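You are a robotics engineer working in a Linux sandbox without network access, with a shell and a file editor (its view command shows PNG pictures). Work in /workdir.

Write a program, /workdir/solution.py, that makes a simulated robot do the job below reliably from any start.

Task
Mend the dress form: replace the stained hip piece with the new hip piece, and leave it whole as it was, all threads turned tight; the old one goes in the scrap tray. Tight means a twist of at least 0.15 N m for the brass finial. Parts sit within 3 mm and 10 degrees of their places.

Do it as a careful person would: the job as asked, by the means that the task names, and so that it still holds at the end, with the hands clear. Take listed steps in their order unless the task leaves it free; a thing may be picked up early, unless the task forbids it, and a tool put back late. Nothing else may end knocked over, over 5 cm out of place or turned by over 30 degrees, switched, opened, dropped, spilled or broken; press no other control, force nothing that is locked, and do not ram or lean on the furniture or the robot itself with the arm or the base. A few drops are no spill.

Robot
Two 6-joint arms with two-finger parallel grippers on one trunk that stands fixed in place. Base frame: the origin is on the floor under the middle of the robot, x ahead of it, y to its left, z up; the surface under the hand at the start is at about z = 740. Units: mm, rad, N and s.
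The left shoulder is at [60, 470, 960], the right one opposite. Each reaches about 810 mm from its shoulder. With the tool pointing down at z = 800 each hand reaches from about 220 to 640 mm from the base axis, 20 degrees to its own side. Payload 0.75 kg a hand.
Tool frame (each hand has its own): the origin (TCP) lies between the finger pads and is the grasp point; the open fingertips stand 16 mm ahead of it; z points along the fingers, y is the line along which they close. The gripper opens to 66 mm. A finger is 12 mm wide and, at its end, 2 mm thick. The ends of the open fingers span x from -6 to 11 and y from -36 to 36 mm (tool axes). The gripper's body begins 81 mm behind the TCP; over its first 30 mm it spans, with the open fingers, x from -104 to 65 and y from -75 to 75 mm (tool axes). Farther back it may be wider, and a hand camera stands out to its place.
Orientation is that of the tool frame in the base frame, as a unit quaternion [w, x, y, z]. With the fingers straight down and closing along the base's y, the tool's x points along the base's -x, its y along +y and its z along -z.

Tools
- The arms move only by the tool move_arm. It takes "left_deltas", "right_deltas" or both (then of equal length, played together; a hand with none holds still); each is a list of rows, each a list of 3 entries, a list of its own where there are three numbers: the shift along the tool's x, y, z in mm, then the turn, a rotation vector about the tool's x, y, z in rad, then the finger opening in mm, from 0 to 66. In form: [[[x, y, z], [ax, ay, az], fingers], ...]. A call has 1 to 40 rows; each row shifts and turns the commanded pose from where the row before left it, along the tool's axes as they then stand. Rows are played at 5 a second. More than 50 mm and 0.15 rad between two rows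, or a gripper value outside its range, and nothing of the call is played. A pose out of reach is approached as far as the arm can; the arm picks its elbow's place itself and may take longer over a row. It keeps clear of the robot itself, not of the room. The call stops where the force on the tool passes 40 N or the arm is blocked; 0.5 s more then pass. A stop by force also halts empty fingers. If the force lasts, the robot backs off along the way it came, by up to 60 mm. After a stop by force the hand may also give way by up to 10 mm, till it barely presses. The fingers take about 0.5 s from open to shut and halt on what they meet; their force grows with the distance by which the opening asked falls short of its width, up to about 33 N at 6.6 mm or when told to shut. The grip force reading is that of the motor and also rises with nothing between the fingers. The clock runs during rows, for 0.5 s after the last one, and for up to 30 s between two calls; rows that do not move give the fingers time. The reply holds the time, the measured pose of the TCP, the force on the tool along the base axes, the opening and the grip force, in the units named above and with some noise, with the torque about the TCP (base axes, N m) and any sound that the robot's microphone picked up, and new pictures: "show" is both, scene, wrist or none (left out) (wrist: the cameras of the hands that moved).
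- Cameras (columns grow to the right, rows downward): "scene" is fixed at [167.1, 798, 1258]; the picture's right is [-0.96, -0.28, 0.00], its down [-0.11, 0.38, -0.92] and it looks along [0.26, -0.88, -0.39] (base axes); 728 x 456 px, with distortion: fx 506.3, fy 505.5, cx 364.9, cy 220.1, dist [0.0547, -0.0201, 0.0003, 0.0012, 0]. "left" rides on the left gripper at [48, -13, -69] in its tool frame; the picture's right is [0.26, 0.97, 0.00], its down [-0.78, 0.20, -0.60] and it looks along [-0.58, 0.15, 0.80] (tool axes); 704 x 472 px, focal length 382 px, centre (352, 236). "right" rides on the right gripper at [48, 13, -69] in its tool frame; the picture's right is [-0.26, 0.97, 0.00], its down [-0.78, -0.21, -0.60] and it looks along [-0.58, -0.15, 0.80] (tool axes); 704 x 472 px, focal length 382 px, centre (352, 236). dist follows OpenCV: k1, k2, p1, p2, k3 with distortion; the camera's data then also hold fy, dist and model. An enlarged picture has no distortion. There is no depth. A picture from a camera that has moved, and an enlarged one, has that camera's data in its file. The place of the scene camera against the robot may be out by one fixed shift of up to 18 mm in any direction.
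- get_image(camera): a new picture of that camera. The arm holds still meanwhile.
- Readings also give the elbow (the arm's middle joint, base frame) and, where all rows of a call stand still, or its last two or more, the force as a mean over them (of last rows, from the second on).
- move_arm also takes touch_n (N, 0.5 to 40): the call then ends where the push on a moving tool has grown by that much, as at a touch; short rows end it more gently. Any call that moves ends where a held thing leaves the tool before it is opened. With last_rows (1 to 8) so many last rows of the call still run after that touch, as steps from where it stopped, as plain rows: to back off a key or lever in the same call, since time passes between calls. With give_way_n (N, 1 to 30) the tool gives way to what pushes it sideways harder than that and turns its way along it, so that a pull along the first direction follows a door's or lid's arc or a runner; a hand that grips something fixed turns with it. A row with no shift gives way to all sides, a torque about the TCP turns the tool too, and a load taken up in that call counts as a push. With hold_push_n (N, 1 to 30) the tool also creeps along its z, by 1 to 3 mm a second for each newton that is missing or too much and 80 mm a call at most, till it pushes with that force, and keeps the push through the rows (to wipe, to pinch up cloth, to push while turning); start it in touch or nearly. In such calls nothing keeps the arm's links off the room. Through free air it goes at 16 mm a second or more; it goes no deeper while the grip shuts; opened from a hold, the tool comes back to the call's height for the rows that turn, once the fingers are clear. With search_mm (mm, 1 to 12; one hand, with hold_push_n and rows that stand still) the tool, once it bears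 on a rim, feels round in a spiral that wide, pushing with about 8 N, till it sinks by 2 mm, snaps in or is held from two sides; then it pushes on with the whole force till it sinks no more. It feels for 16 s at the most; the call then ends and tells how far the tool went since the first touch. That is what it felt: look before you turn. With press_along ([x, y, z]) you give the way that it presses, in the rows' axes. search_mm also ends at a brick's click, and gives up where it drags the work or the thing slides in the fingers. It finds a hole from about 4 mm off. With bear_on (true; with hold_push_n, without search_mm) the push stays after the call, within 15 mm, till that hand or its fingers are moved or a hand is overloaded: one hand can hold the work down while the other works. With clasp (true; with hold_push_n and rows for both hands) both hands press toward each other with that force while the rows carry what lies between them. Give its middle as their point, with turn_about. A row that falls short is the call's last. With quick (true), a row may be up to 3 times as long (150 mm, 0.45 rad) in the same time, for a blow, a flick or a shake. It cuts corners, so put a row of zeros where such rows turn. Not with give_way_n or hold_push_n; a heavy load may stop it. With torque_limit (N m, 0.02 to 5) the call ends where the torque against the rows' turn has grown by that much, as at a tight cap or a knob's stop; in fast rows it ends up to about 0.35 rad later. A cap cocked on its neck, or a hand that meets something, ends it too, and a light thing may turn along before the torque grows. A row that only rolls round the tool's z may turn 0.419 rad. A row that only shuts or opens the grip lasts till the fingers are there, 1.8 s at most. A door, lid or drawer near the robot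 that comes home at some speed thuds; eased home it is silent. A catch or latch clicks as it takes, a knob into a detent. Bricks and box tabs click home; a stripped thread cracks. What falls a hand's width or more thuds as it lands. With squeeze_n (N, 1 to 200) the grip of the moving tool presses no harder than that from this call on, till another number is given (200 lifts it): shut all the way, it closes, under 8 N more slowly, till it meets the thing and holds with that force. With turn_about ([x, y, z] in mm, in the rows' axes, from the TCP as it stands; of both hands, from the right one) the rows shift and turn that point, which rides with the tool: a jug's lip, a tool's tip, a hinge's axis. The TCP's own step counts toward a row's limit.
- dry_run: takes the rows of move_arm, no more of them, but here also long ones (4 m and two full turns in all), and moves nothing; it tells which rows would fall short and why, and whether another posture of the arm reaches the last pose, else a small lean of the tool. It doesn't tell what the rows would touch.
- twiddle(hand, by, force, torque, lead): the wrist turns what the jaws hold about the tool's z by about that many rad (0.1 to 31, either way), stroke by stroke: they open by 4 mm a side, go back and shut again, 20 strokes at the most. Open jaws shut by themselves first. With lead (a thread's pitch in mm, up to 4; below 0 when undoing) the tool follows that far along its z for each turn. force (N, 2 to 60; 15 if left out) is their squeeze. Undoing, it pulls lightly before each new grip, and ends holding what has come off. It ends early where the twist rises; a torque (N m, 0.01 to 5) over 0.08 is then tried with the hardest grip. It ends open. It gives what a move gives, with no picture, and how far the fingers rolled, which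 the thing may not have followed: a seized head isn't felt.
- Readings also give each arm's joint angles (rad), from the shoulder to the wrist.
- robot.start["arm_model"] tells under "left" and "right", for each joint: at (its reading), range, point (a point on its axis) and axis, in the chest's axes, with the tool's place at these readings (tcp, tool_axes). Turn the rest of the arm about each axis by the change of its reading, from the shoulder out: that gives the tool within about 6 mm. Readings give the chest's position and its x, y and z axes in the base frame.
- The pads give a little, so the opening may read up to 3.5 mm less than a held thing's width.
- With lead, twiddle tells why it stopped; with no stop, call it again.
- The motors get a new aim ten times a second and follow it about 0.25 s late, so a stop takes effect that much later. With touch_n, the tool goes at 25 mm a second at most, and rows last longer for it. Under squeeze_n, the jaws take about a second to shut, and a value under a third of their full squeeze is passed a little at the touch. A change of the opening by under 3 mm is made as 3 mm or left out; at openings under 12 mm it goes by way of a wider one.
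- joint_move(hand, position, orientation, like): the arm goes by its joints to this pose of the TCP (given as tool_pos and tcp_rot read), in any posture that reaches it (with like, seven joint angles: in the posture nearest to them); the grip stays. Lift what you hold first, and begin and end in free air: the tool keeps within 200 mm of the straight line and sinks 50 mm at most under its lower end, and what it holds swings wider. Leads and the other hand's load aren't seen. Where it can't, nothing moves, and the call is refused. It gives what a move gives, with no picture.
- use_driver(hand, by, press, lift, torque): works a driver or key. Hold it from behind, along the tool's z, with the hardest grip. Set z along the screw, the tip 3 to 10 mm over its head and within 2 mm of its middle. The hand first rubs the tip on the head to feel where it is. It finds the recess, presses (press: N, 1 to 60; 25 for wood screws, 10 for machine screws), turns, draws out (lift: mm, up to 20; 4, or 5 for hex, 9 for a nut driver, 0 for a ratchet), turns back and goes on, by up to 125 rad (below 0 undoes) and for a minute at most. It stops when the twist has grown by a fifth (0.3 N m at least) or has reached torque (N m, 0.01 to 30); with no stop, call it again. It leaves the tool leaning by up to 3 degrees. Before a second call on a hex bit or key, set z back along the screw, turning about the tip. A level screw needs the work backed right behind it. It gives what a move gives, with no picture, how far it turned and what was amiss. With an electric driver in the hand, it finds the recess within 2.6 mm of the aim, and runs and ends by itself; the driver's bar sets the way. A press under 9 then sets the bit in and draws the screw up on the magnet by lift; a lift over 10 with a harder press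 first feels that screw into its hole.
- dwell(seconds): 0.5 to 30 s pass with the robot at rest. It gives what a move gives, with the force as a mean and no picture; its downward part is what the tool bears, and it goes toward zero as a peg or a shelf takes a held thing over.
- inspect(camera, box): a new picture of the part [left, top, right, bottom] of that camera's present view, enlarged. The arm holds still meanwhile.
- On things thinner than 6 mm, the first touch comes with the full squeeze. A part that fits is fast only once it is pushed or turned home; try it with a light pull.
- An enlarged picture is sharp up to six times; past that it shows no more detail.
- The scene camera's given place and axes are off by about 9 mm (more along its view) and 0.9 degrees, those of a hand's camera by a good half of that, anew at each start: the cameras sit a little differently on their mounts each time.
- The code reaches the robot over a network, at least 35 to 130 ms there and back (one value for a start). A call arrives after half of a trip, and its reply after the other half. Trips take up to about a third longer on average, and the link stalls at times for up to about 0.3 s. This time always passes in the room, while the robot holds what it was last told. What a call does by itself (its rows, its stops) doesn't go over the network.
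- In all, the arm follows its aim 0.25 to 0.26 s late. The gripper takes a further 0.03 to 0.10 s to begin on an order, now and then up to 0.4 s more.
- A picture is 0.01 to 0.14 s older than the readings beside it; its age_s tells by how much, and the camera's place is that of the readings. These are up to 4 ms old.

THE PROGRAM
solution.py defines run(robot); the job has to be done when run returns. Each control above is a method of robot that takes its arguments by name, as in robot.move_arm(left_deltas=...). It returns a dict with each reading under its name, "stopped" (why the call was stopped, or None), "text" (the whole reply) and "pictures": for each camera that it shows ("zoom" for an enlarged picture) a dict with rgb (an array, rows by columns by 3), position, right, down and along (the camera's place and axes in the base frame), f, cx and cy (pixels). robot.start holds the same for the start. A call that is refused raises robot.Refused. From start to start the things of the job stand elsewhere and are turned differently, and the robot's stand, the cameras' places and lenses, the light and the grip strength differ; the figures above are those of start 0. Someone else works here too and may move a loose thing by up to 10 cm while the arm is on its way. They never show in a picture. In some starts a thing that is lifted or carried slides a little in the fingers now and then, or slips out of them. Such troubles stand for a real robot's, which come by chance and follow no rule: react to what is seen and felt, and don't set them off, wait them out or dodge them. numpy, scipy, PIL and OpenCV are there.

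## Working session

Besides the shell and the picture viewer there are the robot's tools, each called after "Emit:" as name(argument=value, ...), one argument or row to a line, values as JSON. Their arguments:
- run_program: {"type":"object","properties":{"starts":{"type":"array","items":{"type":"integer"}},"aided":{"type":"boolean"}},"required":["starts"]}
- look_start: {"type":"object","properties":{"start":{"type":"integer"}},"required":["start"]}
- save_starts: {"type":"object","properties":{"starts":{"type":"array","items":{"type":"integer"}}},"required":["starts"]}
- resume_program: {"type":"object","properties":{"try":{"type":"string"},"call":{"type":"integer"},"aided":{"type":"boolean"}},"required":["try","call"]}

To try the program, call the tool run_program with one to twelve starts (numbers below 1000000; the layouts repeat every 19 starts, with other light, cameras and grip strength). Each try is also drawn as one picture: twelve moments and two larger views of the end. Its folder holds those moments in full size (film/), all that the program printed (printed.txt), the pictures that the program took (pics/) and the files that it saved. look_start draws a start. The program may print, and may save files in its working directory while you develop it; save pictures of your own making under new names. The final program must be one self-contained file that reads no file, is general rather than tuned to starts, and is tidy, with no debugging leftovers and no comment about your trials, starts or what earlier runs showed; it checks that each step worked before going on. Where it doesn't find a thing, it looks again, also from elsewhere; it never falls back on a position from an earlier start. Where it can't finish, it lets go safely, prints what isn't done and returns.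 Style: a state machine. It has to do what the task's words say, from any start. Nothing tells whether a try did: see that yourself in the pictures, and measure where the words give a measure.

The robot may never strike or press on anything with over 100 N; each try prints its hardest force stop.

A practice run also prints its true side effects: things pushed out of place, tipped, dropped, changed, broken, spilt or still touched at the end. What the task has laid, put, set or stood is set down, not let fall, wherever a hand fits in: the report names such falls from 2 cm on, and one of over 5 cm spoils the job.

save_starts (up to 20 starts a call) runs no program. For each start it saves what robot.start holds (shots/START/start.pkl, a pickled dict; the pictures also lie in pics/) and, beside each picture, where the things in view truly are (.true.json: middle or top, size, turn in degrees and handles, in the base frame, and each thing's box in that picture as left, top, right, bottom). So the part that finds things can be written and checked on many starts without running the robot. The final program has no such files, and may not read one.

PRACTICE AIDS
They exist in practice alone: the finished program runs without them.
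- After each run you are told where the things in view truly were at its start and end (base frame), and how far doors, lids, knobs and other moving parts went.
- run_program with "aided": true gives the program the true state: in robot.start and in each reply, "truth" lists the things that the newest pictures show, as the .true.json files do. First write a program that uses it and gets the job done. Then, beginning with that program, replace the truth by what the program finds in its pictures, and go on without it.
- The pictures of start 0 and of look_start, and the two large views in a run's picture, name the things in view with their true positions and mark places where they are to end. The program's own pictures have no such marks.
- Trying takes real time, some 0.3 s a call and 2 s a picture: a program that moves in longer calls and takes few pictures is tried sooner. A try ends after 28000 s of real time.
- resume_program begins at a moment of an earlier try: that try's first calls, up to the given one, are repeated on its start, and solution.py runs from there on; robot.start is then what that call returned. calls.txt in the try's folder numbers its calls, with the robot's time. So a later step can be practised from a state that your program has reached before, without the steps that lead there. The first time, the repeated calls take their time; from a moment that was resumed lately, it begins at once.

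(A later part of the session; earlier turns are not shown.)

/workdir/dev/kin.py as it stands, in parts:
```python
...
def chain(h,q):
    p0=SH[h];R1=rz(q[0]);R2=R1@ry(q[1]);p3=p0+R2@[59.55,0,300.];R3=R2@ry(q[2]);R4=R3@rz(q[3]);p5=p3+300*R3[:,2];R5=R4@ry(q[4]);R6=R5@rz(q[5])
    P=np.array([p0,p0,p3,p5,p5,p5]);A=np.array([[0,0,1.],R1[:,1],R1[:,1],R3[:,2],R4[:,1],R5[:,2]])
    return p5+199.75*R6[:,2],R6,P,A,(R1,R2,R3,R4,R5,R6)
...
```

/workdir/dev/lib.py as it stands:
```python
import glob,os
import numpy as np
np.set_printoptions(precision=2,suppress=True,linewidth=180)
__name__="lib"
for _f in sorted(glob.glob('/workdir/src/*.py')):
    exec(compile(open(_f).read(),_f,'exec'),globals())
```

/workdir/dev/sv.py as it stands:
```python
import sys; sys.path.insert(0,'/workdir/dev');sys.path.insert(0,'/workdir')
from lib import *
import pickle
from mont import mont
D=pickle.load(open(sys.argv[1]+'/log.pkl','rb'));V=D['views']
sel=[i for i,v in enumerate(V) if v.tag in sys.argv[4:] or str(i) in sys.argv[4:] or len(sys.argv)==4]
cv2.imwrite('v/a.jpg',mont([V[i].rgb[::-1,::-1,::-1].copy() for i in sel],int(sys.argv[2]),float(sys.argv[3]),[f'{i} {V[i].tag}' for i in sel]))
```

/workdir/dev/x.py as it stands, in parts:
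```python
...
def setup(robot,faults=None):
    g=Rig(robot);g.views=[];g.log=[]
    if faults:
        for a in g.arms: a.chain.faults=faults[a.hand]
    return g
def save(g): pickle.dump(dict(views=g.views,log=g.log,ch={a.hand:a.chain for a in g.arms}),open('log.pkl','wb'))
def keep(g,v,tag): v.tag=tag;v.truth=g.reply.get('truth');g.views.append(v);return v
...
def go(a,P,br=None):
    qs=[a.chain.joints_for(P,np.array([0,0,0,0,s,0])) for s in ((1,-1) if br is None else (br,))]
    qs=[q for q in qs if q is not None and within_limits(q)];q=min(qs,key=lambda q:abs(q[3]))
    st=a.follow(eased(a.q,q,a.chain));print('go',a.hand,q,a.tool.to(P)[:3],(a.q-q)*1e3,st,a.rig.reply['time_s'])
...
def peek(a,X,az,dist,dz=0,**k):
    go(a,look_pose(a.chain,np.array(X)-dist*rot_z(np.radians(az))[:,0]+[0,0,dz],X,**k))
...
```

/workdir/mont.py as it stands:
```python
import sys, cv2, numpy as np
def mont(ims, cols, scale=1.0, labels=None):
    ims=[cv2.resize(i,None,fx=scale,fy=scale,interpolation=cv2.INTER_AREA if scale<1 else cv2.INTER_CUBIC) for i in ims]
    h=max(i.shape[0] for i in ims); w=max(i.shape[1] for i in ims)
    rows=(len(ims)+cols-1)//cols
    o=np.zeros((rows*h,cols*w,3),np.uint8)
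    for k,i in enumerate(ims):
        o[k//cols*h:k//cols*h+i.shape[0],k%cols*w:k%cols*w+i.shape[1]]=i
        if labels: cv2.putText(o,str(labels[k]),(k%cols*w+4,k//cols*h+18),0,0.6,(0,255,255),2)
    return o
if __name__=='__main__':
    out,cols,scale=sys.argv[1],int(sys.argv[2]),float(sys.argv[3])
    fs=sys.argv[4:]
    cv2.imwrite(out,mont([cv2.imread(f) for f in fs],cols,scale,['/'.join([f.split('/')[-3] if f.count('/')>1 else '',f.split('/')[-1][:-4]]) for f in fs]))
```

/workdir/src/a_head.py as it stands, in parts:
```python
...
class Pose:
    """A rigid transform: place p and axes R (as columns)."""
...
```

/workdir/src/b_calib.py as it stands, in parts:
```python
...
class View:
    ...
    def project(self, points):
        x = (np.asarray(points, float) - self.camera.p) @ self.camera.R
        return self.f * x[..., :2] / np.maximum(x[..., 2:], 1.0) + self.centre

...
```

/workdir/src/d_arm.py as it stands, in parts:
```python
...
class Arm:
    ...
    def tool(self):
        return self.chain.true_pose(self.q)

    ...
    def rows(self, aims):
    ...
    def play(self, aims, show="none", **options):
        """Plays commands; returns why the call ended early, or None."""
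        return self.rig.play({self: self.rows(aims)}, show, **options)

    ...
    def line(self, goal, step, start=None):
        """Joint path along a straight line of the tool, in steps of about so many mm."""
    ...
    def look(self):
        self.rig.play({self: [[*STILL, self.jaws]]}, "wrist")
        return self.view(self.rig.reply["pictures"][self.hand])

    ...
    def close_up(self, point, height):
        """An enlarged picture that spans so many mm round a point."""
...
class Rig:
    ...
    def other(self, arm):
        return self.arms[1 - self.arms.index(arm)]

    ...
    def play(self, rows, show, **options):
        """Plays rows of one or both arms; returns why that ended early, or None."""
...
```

```bash
cd /workdir; head -75 runs/015_start0/printed.txt | cut -c1-150; python3 dev/sv.py runs/015_start0 3 0.7
```

```text
swing -3 [-3.09  0.07  6.72] [-0.58 -0.25  0.06] F [ 4.7 -4.1  0.5] T [0.03 0.02 0.08] None 264.1
swing 27 [ 0.57 -0.92 -0.09] [0.13 0.16 0.23] F [-3.   4.3 -3. ] T [-0.02 -0.01 -0.04] None 265.6
glide left [-0.63  0.39  1.34] [0.04 0.13 0.08] F [ 1.4 -0.6 -0.3] None 267.2
settle left [-0.05 -0.33 -1.18] [-0.03  0.02 -0.05] 3.7
   T dress for [465.0, 84.0, 851.0] -109.0 0; brass fin [467.0, 83.0, 980.0] 83.0 1;
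glide left [ -0.94   0.04 -12.15] [ 0.69  0.94 -0.01] F [ 0.7 -2.2  8.5] None 273.8
   T dress for [465.0, 84.0, 851.0] -109.0 0; brass fin [468.0, 83.0, 977.0] 83.0 2;
swing -113 [ 1.67  1.83 -4.34] [ 0.31 -0.05  0.21] F [-7.3  4.9  4. ] T [0.07 0.03 0.07] None 278.1
   T dress for [466.0, 84.0, 851.0] -109.0 0; brass fin [465.0, 80.0, 971.0] -57.0 16;
swing 27 [-0.1  -0.26  2.9 ] [-0.2  -0.38  0.52] F [-3.5  4.4 -1.1] T [-0.04 -0.01 -0.04] None 283.3
settle left [-0.51 -0.48  0.09] [-0.08 -0.06 -0.27] 0.7
swing -113 [1.87 1.46 1.5 ] [-0.26 -0.08 -0.32] F [-5.5  3.8  0. ] T [ 0.09 -0.14  0.03] None 289.6
   T dress for [466.0, 84.0, 851.0] -109.0 0; brass fin [466.0, 84.0, 970.0] 167.0 0;
swing 27 [0.34 0.85 0.57] [-0.01  0.05  0.14] F [-3.7  3.9 -1.1] T [-0.01  0.   -0.05] None 294.7
settle left [-0.04  0.95 -2.85] [-0.14  0.25 -0.22] 1.5
swing -113 [ 0.26  0.08 -2.11] [ 0.24  0.18 -0.52] F [-6.2  4.8  1.9] T [-0.01 -0.1   0.08] None 301.6
   T dress for [466.0, 84.0, 851.0] -109.0 1; brass fin [467.0, 84.0, 969.0] 25.0 1;
swing 27 [-0.17 -0.79  1.71] [-0.03 -0.15  0.11] F [-4.   4.1 -0.9] T [-0.03  0.   -0.01] None 306.7
settle left [-0.62 -0.36  0.42] [-0.03 -0.17 -0.14] 0.7
swing -113 [2.38 0.87 1.38] [-0.13 -0.2  -0.06] F [-5.8  4.7 -0.2] T [ 0.06 -0.02  0.09] None 313.1
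   T dress for [466.0, 84.0, 851.0] -109.0 0; brass fin [466.0, 84.0, 969.0] -115.0 0;
swing 27 [0.63 0.87 0.65] [0.14 0.08 0.32] F [-3.2  4.6 -1. ] T [-0.01  0.03 -0.03] None 318.2
settle left [-0.06  0.2  -0.37] [-0.2   0.1  -0.04] 0.7
swing -113 [ 0.56  0.26 -1.6 ] [ 0.01  0.13 -0.58] F [-6.3  4.4  1.2] T [ 0.01 -0.07  0.1 ] None 324.3
   T dress for [466.0, 84.0, 851.0] -109.0 0; brass fin [467.0, 84.0, 969.0] 111.0 1;
swing 27 [-0.75  0.08  0.96] [ 0.13  0.05 -0.23] F [-2.8  3.9 -1.3] T [ 0.02  0.03 -0.05] None 329.5
settle left [ 0.05  0.03 -0.15] [-0.1   0.03 -0.42] 0.7
swing -113 [1.32 0.45 1.44] [-0.34 -0.1  -0.02] F [-6.1  4.   0. ] T [ 0.04 -0.11  0.06] None 335.6
   T dress for [466.0, 84.0, 851.0] -109.0 0; brass fin [466.0, 84.0, 968.0] -34.0 0;
swing 27 [-0.47  0.43 -0.83] [0.21 0.29 0.1 ] F [-2.9  5.1 -0.7] T [-0.01  0.   -0.04] None 340.7
settle left [ 0.03  0.3  -0.84] [-0.1   0.02 -0.24] 0.9
swing -113 [-0.45 -1.01 -1.21] [-0.15  0.27 -0.39] F [-5.9  4.6  0.5] T [ 0.01 -0.11  0.03] None 346.9
   T dress for [467.0, 84.0, 851.0] -110.0 0; brass fin [468.0, 84.0, 968.0] -174.0 1;
swing 27 [0.54 1.04 1.27] [-0.02  0.02  0.04] F [-2.5  2.2  0.4] T [ 0.03  0.06 -0.05] None 352.1
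settle left [0.67 0.79 0.99] [-0.11 -0.01  0.12] 1.5
swing -113 [ 0.82 -0.09  2.26] [-0.49 -0.35 -0.11] F [-5.9  4.5 -0.2] T [ 0.01 -0.04  0.06] None 359.0
   T dress for [466.0, 84.0, 851.0] -110.0 0; brass fin [467.0, 84.0, 967.0] 52.0 0;
swing 27 [-0.1  -0.13 -0.48] [0.03 0.09 0.33] F [-3.3  4.8 -1.9] T [ 0.   -0.01  0.  ] None 364.1
settle left [-0.1  -0.13 -0.48] [0.03 0.09 0.33] 0.0
swing -113 [-0.32 -1.29 -1.59] [ 0.01  0.06 -0.49] F [-5.5  4.2  1.2] T [-0.01 -0.09  0.07] None 369.6
   T dress for [467.0, 84.0, 851.0] -110.0 0; brass fin [468.0, 84.0, 967.0] -89.0 0;
swing 27 [-0.15 -0.36  0.83] [ 0.03 -0.16  0.17] F [-3.6  4.4 -0.5] T [-0.04  0.01 -0.04] None 374.8
settle left [-0.15 -0.36  0.83] [ 0.03 -0.16  0.17] 0.0
swing -113 [ 0.67 -0.19  1.37] [-0.4  -0.18 -0.75] F [-5.6  3.6 -0.7] T [-0.11 -0.07  0.06] None 380.3
   T dress for [467.0, 85.0, 851.0] -110.0 0; brass fin [467.0, 84.0, 967.0] 135.0 0;
swing 27 [ 0.06  1.23 -0.09] [-0.28 -0.09 -0.06] F [-2.6  3.6 -0.8] T [ 0.02  0.01 -0.02] None 385.4
settle left [0.71 0.06 2.48] [-0.24 -0.07 -0.35] 1.5
swing -113 [-0.59 -2.64 -0.61] [-0.13  0.14 -0.48] F [-5.9  4.5  0. ] T [-0.03 -0.15  0.08] None 392.4
   T dress for [467.0, 85.0, 851.0] -111.0 0; brass fin [467.0, 84.0, 966.0] -5.0 0;
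swing 27 [-0.45 -0.76 -3.35] [ 0.3   0.35 -0.05] F [-2.7  4.9 -0.8] T [-0.04  0.04 -0.05] None 397.5
settle left [-1.14  0.25  0.87] [-0.04  0.06 -0.27] 1.6
swing -113 [ 0.25 -1.73  2.03] [-0.45 -0.02 -0.52] F [-4.9  3.1 -0.1] T [-0.07 -0.1   0.03] None 404.4
   T dress for [467.0, 85.0, 851.0] -111.0 0; brass fin [467.0, 85.0, 966.0] -145.0 0;
swing 27 [0.65 0.22 0.92] [-0.05 -0.06  0.37] F [-3.2  4.9 -0.5] T [-0.04  0.01 -0.06] None 409.6
settle left [ 0.05  0.4  -0.19] [0.11 0.18 0.07] 0.7
swing -113 [-1.02 -2.38 -0.95] [-0.33  0.04 -0.87] F [-6.6  4.6  0.5] T [-0.04 -0.1   0.03] None 415.9
   T dress for [467.0, 85.0, 851.0] -111.0 0; brass fin [468.0, 84.0, 965.0] 80.0 0;
swing 27 [-0.36 -0.11  0.87] [-0.12 -0.07 -0.  ] F [-3.   4.1 -0.9] T [-0.04  0.02 -0.04] None 421.2
settle left [-0.36 -0.11  0.87] [-0.12 -0.07 -0.  ] 0.0
swing -113 [-1.66 -2.44 -0.82] [-0.12  0.18 -0.88] F [-5.4  5.2 -0.5] T [-0.06 -0.13  0.07] None 426.8
   T dress for [468.0, 85.0, 851.0] -112.0 0; brass fin [468.0, 85.0, 965.0] -62.0 0;
swing 27 [0.85 0.64 0.78] [ 0.06 -0.01 -0.05] F [-3.1  3.6 -0.8] T [-0.02  0.06 -0.02] None 432.1
settle left [ 0.73  0.67 -1.9 ] [ 0.09  0.   -0.19] 1.5
swing -113 [-3.48 -4.24 -3.06] [-0.18  0.14 -0.74] F [-5.2  5.9  0.4] T [ 0.03 -0.09  0.07] None 438.9
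   T dress for [469.0, 85.0, 851.0] -112.0 0; brass fin [470.0, 84.0, 965.0] 159.0 0;
swing 27 [0.03 0.23 0.42] [ 0.04 -0.13  0.12] F [-3.2  4.2 -1.9] T [-0.03  0.01 -0.04] None 444.1
settle left [0.03 0.23 0.42] [ 0.04 -0.13  0.12] 0.0
swing 22 [-0.68 -1.   -1.15] [-0.41 -0.14 -0.67] F [ 1.4 -1.6  2.6] T [0.14 0.04 0.07] None 447.5
   T dress for [469.0, 85.0, 851.0] -112.0 0; brass fin [470.0, 84.0, 965.0] 154.0 0;
swing 17 [-0.39 -1.31 -1.04] [-0.34  0.01 -0.78] F [ 1.1 -1.8  2.4] T [0.21 0.05 0.07] None 448.4
   T dress for [469.0, 85.0, 851.0] -112.0 0; brass fin [469.0, 85.0, 965.0] 150.0 0;
swing 12 [-0.35 -1.3  -1.06] [-0.21  0.13 -0.59] F [ 1.1 -2.5  2.6] T [0.14 0.11 0.07] None 449.4
   T dress for [469.0, 85.0, 851.0] -112.0 0; brass fin [469.0, 85.0, 965.0] 145.0 0;
swing 7 [-0.31 -1.48 -0.97] [-0.11 -0.1  -0.94] F [ 1.5 -1.8  1.6] T [0.19 0.04 0.11] None 450.4
   T dress for [469.0, 85.0, 851.0] -112.0 0; brass fin [469.0, 85.0, 965.0] 140.0 0;
```

View /workdir/v/a.jpg

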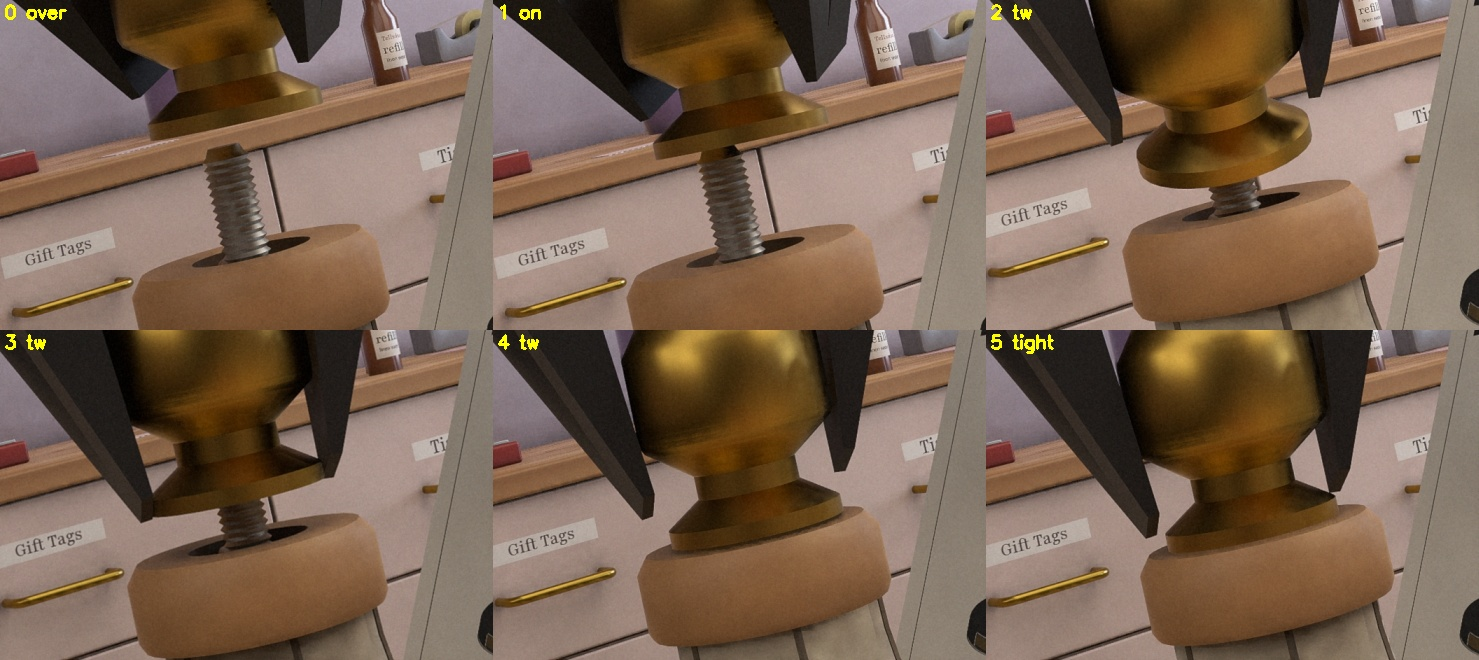

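```bash
cd /workdir
cat > dev/t_fing.py <<'EOF'
import sys; sys.path.insert(0,'/workdir/dev');sys.path.insert(0,'/workdir')
from lib import *
import pickle
from mont import mont
D=pickle.load(open('runs/012_start0/log.pkl','rb'));V=D['views']
for h,c in D['ch'].items(): print(h,np.degrees(c.faults[:6]),c.faults[6:9],np.degrees(c.faults[9:12]),c.faults[12:15],np.degrees(c.faults[15:17]),c.faults[17:])
D2=pickle.load(open('runs/014_start0/log.pkl','rb'));V2=D2['views']
ims=[]
for v in [V[2],V[7],V[3],V2[0],V2[3],V[1]]:
    im=cv2.resize(v.rgb[...,::-1],None,fx=2,fy=2,interpolation=cv2.INTER_CUBIC)
    im=(255*(im/255.)**0.55).astype(np.uint8)
    def pt(X,c):
        u=v.project(v.tool(X))*2+0.5;cv2.circle(im,tuple(np.int32(np.round(u))),3,c,-1)
    w=v.opening/2;print(v.tag,v.opening,v.chain.side)
    for s in(-1,1):
        for x in(-6,0,6):
            for z in (16,0,-16): pt([x,s*w,z],(0,0,255) if z==16 else (0,255,0))
    for z in(16,0): pt([0,0,z],(255,0,0))
    ims.append(im[::-1,::-1][200:760,200:1200].copy())
cv2.imwrite('v/a.jpg',mont(ims,2,0.8))
EOF
python3 dev/t_fing.py
```

```text
left [-0.98 -0.28 -0.1   3.22  0.62  0.33] [-1.92 -4.05  9.41] [0.02 0.17 0.05] [-0.67 -2.09 -0.42] [0.2 0.1] [-0.56 -0.08]
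right [ 0.29  0.   -0.32 -0.88  1.04  2.12] [-3.68 -0.29 -3.31] [ 0.24 -0.44  0.14] [0.11 2.51 0.37] [-0.15 -0.11] [-0.39 -0.32]
own_finial 24.1 1.0
own_ring 30.2 1.0
finial_down 45.1 1.0
obs 66.0 1.0
own_hip 54.0 -1.0
hand 66.0 -1.0
```

View /workdir/v/a.jpg

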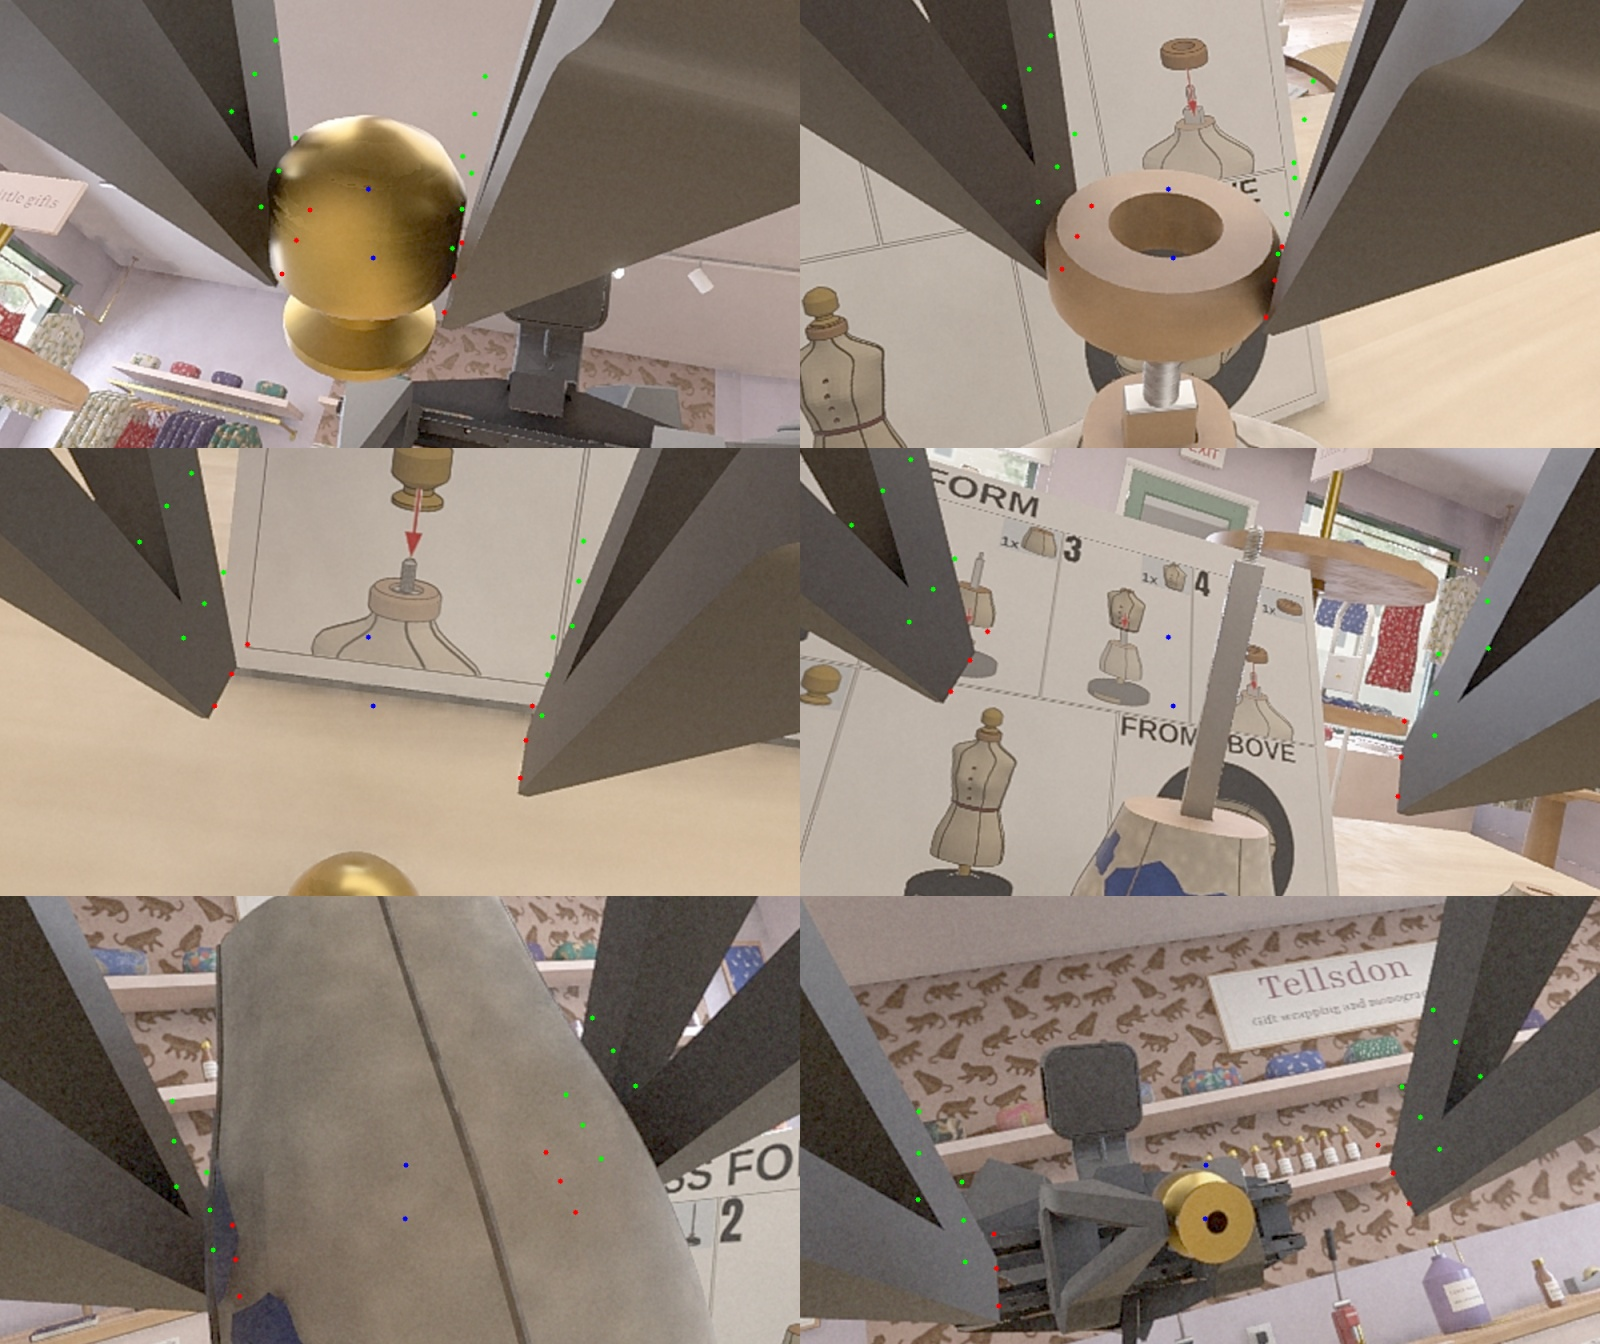

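```bash
cd /workdir; python3 mont.py v/a.jpg 4 0.55 $(for i in $(seq 0 18); do echo shots/$i/pics/000_scene.png; done)
```

```text
(no output)
```

View /workdir/v/a.jpg

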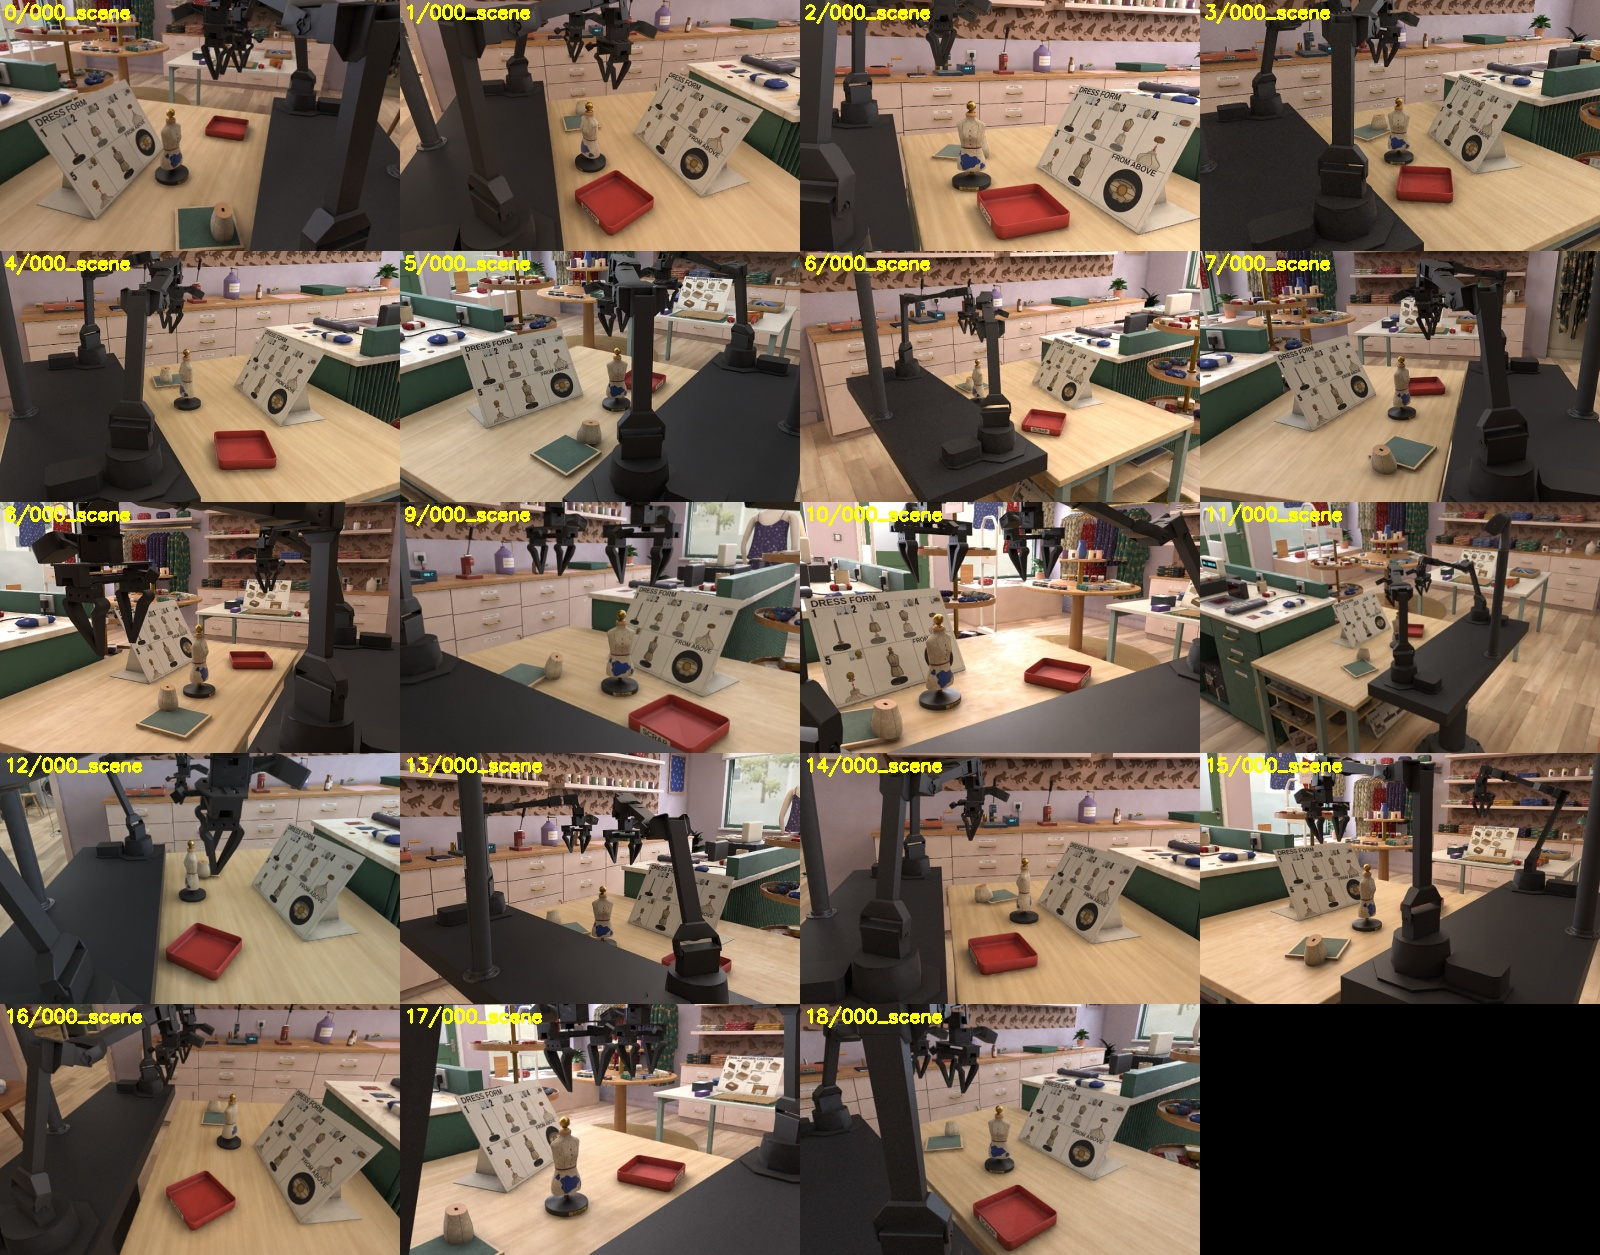

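```bash
cd /workdir
cat > solution.py <<'EOF'
import sys; sys.path.insert(0,'/workdir/dev')
from x import *
def run(robot):
    g=setup(robot,pickle.load(open('/workdir/dev/faults0.pkl','rb')))
    try: job(robot,g)
    finally: save(g)
def job(robot,g):
    L,R=g.arms
    N=np.array([253,279,785.])
    go(R,Pose([400,-200,1000],aim(20,70)),1)
    for az,dist,dz in ((-120,110,130),(-70,130,120),(-20,60,150),(130,90,160),(180,110,140),(-160,130,100),(90,120,130)):
        try: peek(L,N,az,dist,dz);keep(g,L.close_up(N,110),'new');keep(g,L.look(),'neww')
        except ValueError: print('no',az)
    go(L,Pose([350,200,1050],aim(-40,70)),1)
    go(L,Pose([440,130,1030],aim(-43,70)),1)
    seq=[1]*22+[-1]*30+[0]*4+[2]*12+[-2]*12+[0]*3+[12,1,1,1,-20,-1,-1,-1,20,0,0,-20,0,0,20,-20,20,-20]
    for s in seq:
        L.rig.play({L:L.rows([L.command+s*1e-3]),R:R.rows([R.command+s*1e-3])},'none')
        g.log.append((g.reply['time_s'],L.command.copy(),L.q.copy(),R.command.copy(),R.q.copy()))
    # pictures of the right hand from the left camera
    for k,(P,az,dz) in enumerate([(Pose([350,-60,1050],aim(0,0)),-90,0),(Pose([350,-60,1050],aim(0,0,90)),-90,0),(Pose([350,-60,1050],aim(0,0,-90)),-90,0)]):
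        go(R,P)
        X=P([0,0,-60])
        peek(L,X,az,330,dz);v=keep(g,L.close_up(X,230),'hand');v.other=R.tool
        v=keep(g,L.close_up(P([0,0,-25]),110),'finger');v.other=R.tool
        v=keep(g,L.look(),'arm');v.other=R.tool;v.oq=R.q
EOF
```

```text
(no output)
```

Emit:
run_program(
  starts=[0],
  aided=true,
)

```text
start 0: the program ran to its end; ended at 150 s after 141 calls; force stops 0; side effects: none; picture: runs/016_start0/film.png
truly, at the start (base frame, mm): dress form stand middle [465.0, 86.0, 851.0], turned -110.0 degrees; new hip piece middle [253.0, 279.0, 783.0], turned -70.0 degrees; bust piece middle [463.0, 86.0, 894.0], turned -110.0 degrees; oak neck ring middle [465.0, 86.0, 943.0], turned -110.0 degrees; brass finial middle [465.0, 86.0, 964.0], turned -110.0 degrees; stained hip piece middle [465.0, 86.0, 819.0], turned -110.0 degrees; form scrap top [357.0, -320.0, 744.0], turned -91.0 degrees; spare part board middle [293.0, 277.0, 746.0], turned -68.0 degrees; scrap tray middle [357.0, -320.0, 757.0], turned -91.0 degrees
truly, at the end (base frame, mm): dress form stand middle [465.0, 86.0, 851.0], turned -110.0 degrees; new hip piece middle [253.0, 279.0, 783.0], turned -70.0 degrees; bust piece middle [463.0, 86.0, 894.0], turned -110.0 degrees; oak neck ring middle [465.0, 86.0, 943.0], turned -110.0 degrees; brass finial middle [465.0, 86.0, 964.0], turned -110.0 degrees; stained hip piece middle [465.0, 86.0, 819.0], turned -110.0 degrees; form scrap top [357.0, -320.0, 744.0], turned -91.0 degrees; spare part board middle [293.0, 277.0, 746.0], turned -68.0 degrees; scrap tray middle [357.0, -320.0, 757.0], turned -91.0 degrees; dress form leaflet middle [669.0, 122.0, 873.0], turned -92.0 degrees
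go right [ 0.72  0.06  1.75 -0.13  1.    0.39] [ 0.09 -0.89  1.78] [ 4.07  5.92 -2.16 -5.89  2.09  8.4 ] None 2.2
go left [-0.41 -0.02  2.32 -0.33  0.92  2.02] [ 0.78 -0.28  0.05] [-0.57 -1.54  2.12  0.65  0.47 -2.71] None 7.1
go left [-0.33 -0.32  2.67 -0.55  0.66  1.4 ] [ 0.57 -0.45  0.84] [ 3.63  2.63  1.97 -4.64  0.33 10.47] None 10.6
go left [-0.76 -0.05  2.32 -0.07  0.97 -0.1 ] [-0.59 -0.78  0.75] [ 2.59  2.87  0.02  1.88 -0.68  2.19] None 14.0
go left [-0.79  0.03  2.15 -0.05  0.98 -2.84] [ 0.1  -0.49  0.23] [ 0.44 -0.57  1.68  0.82 -0.79  6.63] None 20.0
go left [-0.6   0.15  2.05 -0.14  1.1   2.75] [ 0.27 -0.32 -0.59] [ 1.65 -3.12  1.94 -2.31 -0.06 -9.08] None 30.8
go left [-0.42  0.3   1.99 -0.33  1.21  2.64] [-0.2  -0.12 -0.12] [ 0.88 -0.13 -0.3  -0.36  0.28  3.37] None 33.4
go left [-1.01  0.17  2.06  0.14  1.11 -2.53] [-1.57  0.35  0.09] [ 4.12  3.43 -4.76 -0.75  1.08 -0.86] None 42.2
go left [-0.74 -0.1   1.76 -0.04  1.13 -0.07] [0.61 1.23 0.39] [ -5.07   4.45  -4.71   3.77   5.48 -11.48] None 47.6
go left [-0.7   0.29  1.33 -0.07  1.17  0.03] [ 1.85 -0.11 -1.34] [-3.29 -6.39  5.21  2.89 -0.22 -1.74] None 49.2
go right [ 1.35  0.38  1.78  1.47 -1.41 -1.01] [-0.05  1.33  1.49] [-0.88 -2.5   7.17  1.4   2.83 -0.02] None 132.7
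go left [-0.34 -0.2   2.15 -1.25  1.19  1.81] [-0.68 -0.85 -0.23] [ 3.28  1.35 -3.53  4.15  4.42  0.02] None 135.9
go right [ 1.35  0.38  1.78  1.47 -1.41  0.56] [0.33 1.   0.54] [ 0.41 -0.73  4.31 -0.6  -2.54 -1.23] None 140.3
go left [-0.34 -0.2   2.15 -1.25  1.19  1.81] [-1.02 -0.95 -0.26] [ 3.6  -0.43 -1.29  1.96  0.45  0.71] None 141.3
go right [ 1.35  0.38  1.78  1.47 -1.41 -2.58] [ 0.6   1.3  -0.42] [ 1.25 -0.42  2.32 -0.26 -7.71  9.23] None 148.1
go left [-0.34 -0.2   2.15 -1.25  1.19  1.81] [-0.45 -0.65 -0.16] [ 2.26 -0.66 -0.43  1.35  0.7   0.06] None 149.1
```

```bash
cd /workdir; python3 -c "import matplotlib; print(matplotlib.__version__)"; cat > dev/t_servo.py <<'EOF'
import sys; sys.path.insert(0,'/workdir/dev');sys.path.insert(0,'/workdir')
from lib import *
import pickle
D=pickle.load(open('runs/016_start0/log.pkl','rb'));G=D['log']
im=np.full((1200,1500,3),255,np.uint8)
for k,(ic,iq,h) in enumerate(((1,2,'left'),(3,4,'right'))):
    C=np.array([g[ic] for g in G]);Q=np.array([g[iq] for g in G]);ch=D['ch'][h]
    for j in range(6):
        c=(C[:,j]-C[0,j])*1e3;q=(Q[:,j]-ch.sag(Q[0])[j]-C[0,j])*1e3
        x=k*750+10+np.arange(len(c))*7;y0=j*200+130
        cv2.polylines(im,[np.int32(np.c_[x,y0-4*c])],False,(0,0,255));cv2.polylines(im,[np.int32(np.c_[x,y0-4*q])],False,(0,0,0))
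        for a,b in zip(x,y0-4*q): cv2.circle(im,(int(a),int(b)),2,(0,0,0),-1)
cv2.imwrite('v/b.png',im)
EOF
python3 dev/t_servo.py;python3 dev/sv.py runs/016_start0 4 0.56 new hand finger arm
```

```text
Traceback (most recent call last):
  File "<string>", line 1, in <module>
    import matplotlib; print(matplotlib.__version__)
    ^^^^^^^^^^^^^^^^^
ModuleNotFoundError: No module named 'matplotlib'
```

View /workdir/v/b.png

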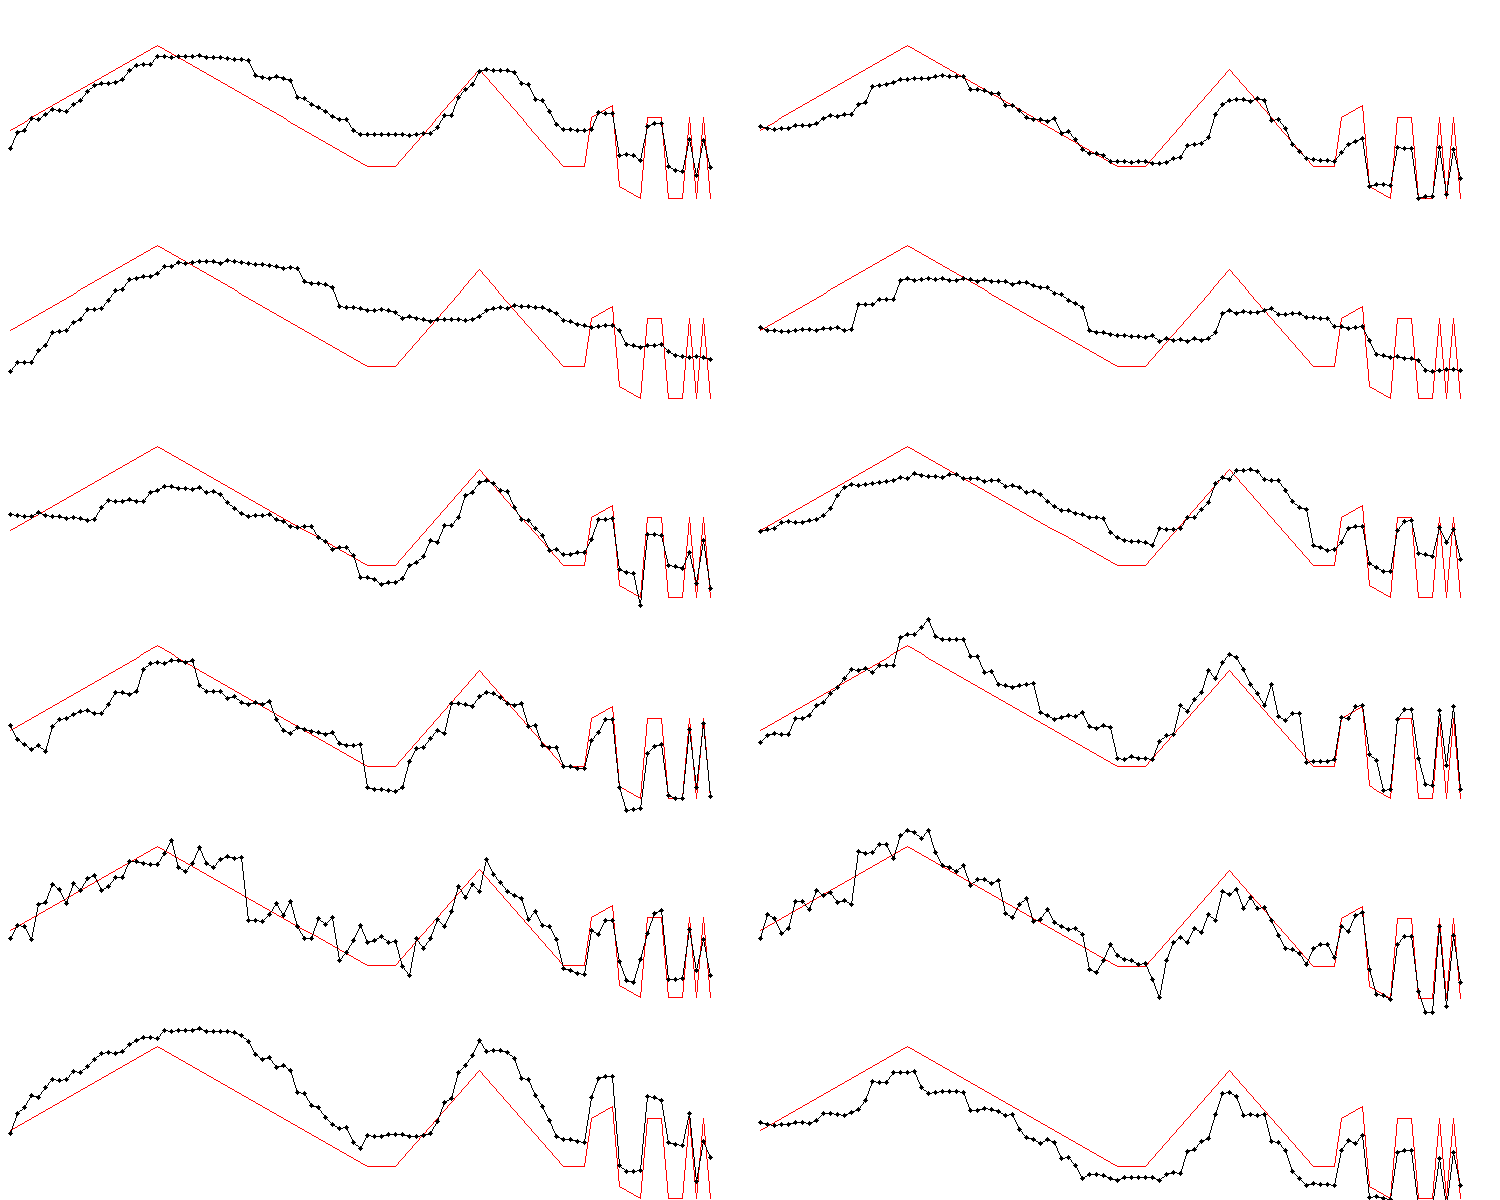

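View /workdir/v/a.jpg

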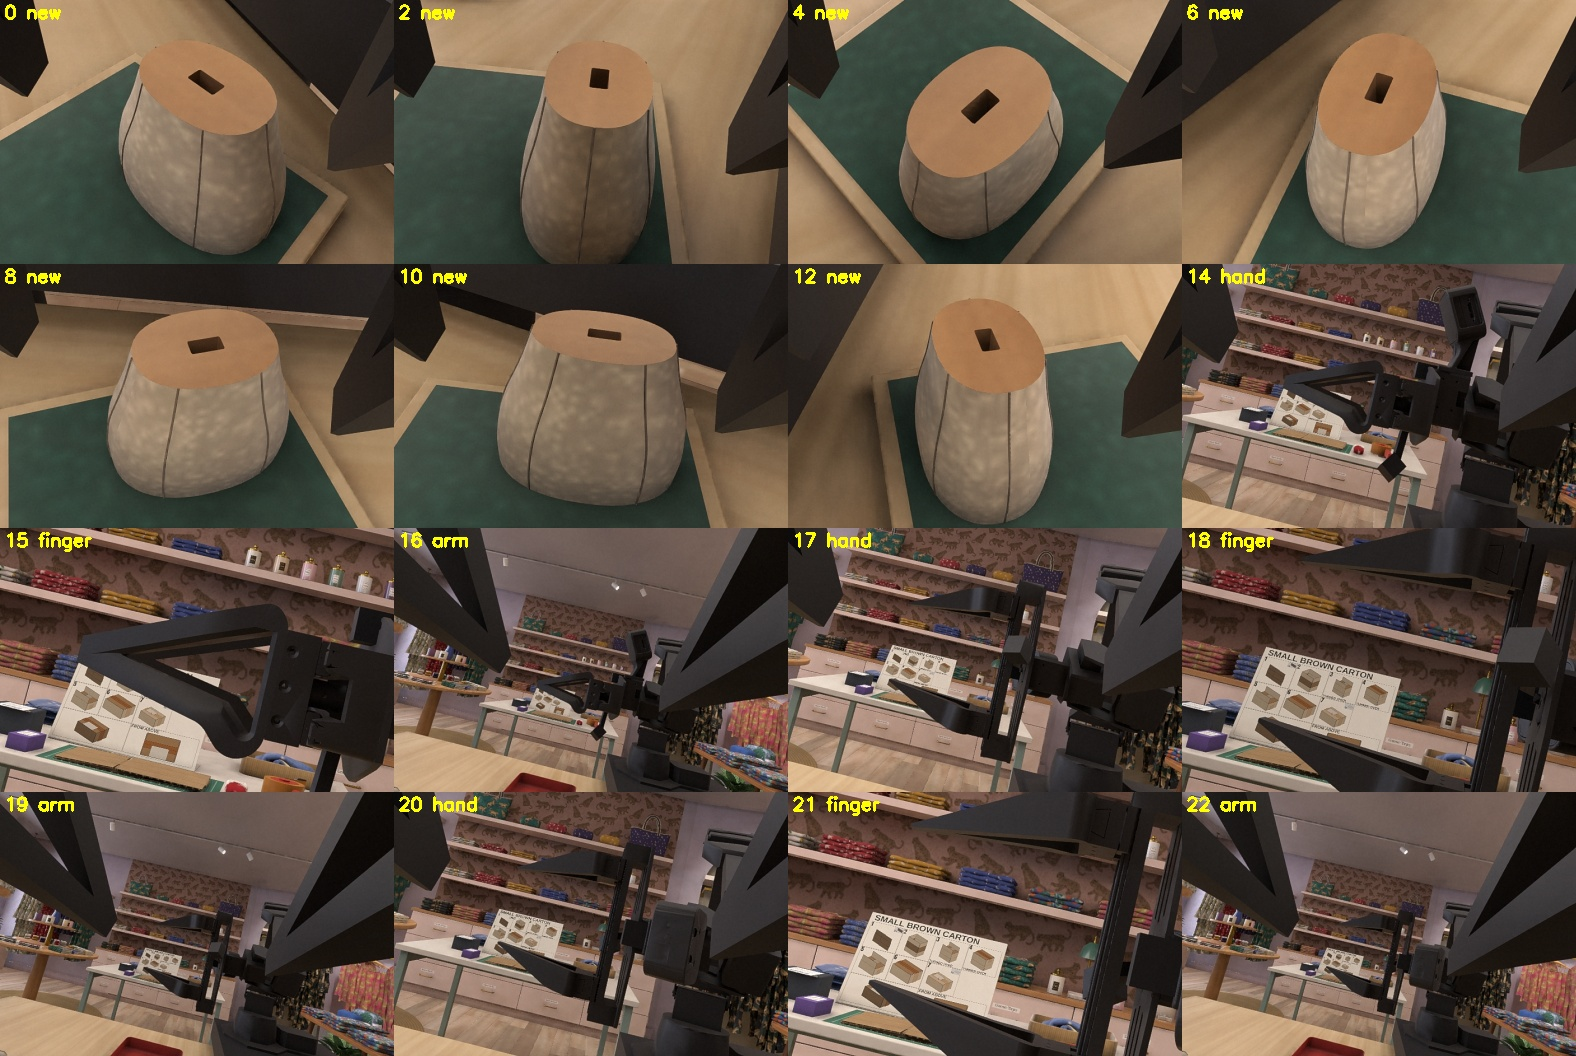

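```bash
cd /workdir
cat > dev/t_ortho.py <<'EOF'
import sys; sys.path.insert(0,'/workdir/dev');sys.path.insert(0,'/workdir')
from lib import *
import pickle
from mont import mont
def ortho(v,P,ax,ay,rx,ry,s,off=(0,0,0),grid=10,gamma=0.5):
    a,b=np.meshgrid(np.arange(rx[0],rx[1],1/s),np.arange(ry[1],ry[0],-1/s))
    X=P(a[...,None]*np.array(ax)+b[...,None]*np.array(ay)+off);u=v.project(X).astype(np.float32)
    im=cv2.remap(v.rgb[...,::-1].copy(),u[...,0],u[...,1],cv2.INTER_CUBIC);im=(255*(im/255.)**gamma).astype(np.uint8)
    o=im.copy()
    for g in np.arange(np.ceil(rx[0]/grid)*grid,rx[1],grid):
        x=int((g-rx[0])*s);cv2.line(o,(x,0),(x,9999),(0,255,255),1);
    for g in np.arange(np.ceil(ry[0]/grid)*grid,ry[1],grid):
        y=int((ry[1]-g)*s);cv2.line(o,(0,y),(9999,y),(0,255,255),1);
    im=cv2.addWeighted(im,0.75,o,0.25,0)
    for g in np.arange(np.ceil(rx[0]/grid/2)*grid*2,rx[1],grid*2): cv2.putText(im,'%g'%g,(int((g-rx[0])*s),12),0,0.4,(0,255,255))
    for g in np.arange(np.ceil(ry[0]/grid/2)*grid*2,ry[1],grid*2): cv2.putText(im,'%g'%g,(0,int((ry[1]-g)*s)),0,0.4,(0,255,255))
    return im
if __name__=='__main__' or sys.argv[0].endswith('t_ortho.py'):
    V=pickle.load(open('runs/016_start0/log.pkl','rb'))['views']
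    v=V[15];print(v.other.inv()(v.camera.p),V[18].other.inv()(V[18].camera.p),V[21].other.inv()(V[21].camera.p))
    s=np.sign(v.other.inv()(v.camera.p)[1])
    a=[ortho(V[15],v.other,(0,0,1),(1,0,0),(-120,30),(-55,55),5,(0,s*36,0)),ortho(V[18],V[18].other,(0,0,1),(0,1,0),(-120,30),(-55,55),5,(5,0,0)),
       ortho(V[14],v.other,(0,0,1),(1,0,0),(-260,40),(-120,100),2.5,(0,0,0),20),ortho(V[20],V[20].other,(0,0,1),(0,1,0),(-260,40),(-110,110),2.5,(0,0,0),20)]
    cv2.imwrite('v/a.jpg',np.vstack([np.hstack(a[:2]),np.hstack(a[2:])]))
EOF
python3 dev/t_ortho.py
```

```text
[ -3.59 332.36 -58.93] [331.8    2.4  -59.16] [-331.71    2.39  -60.73]
```

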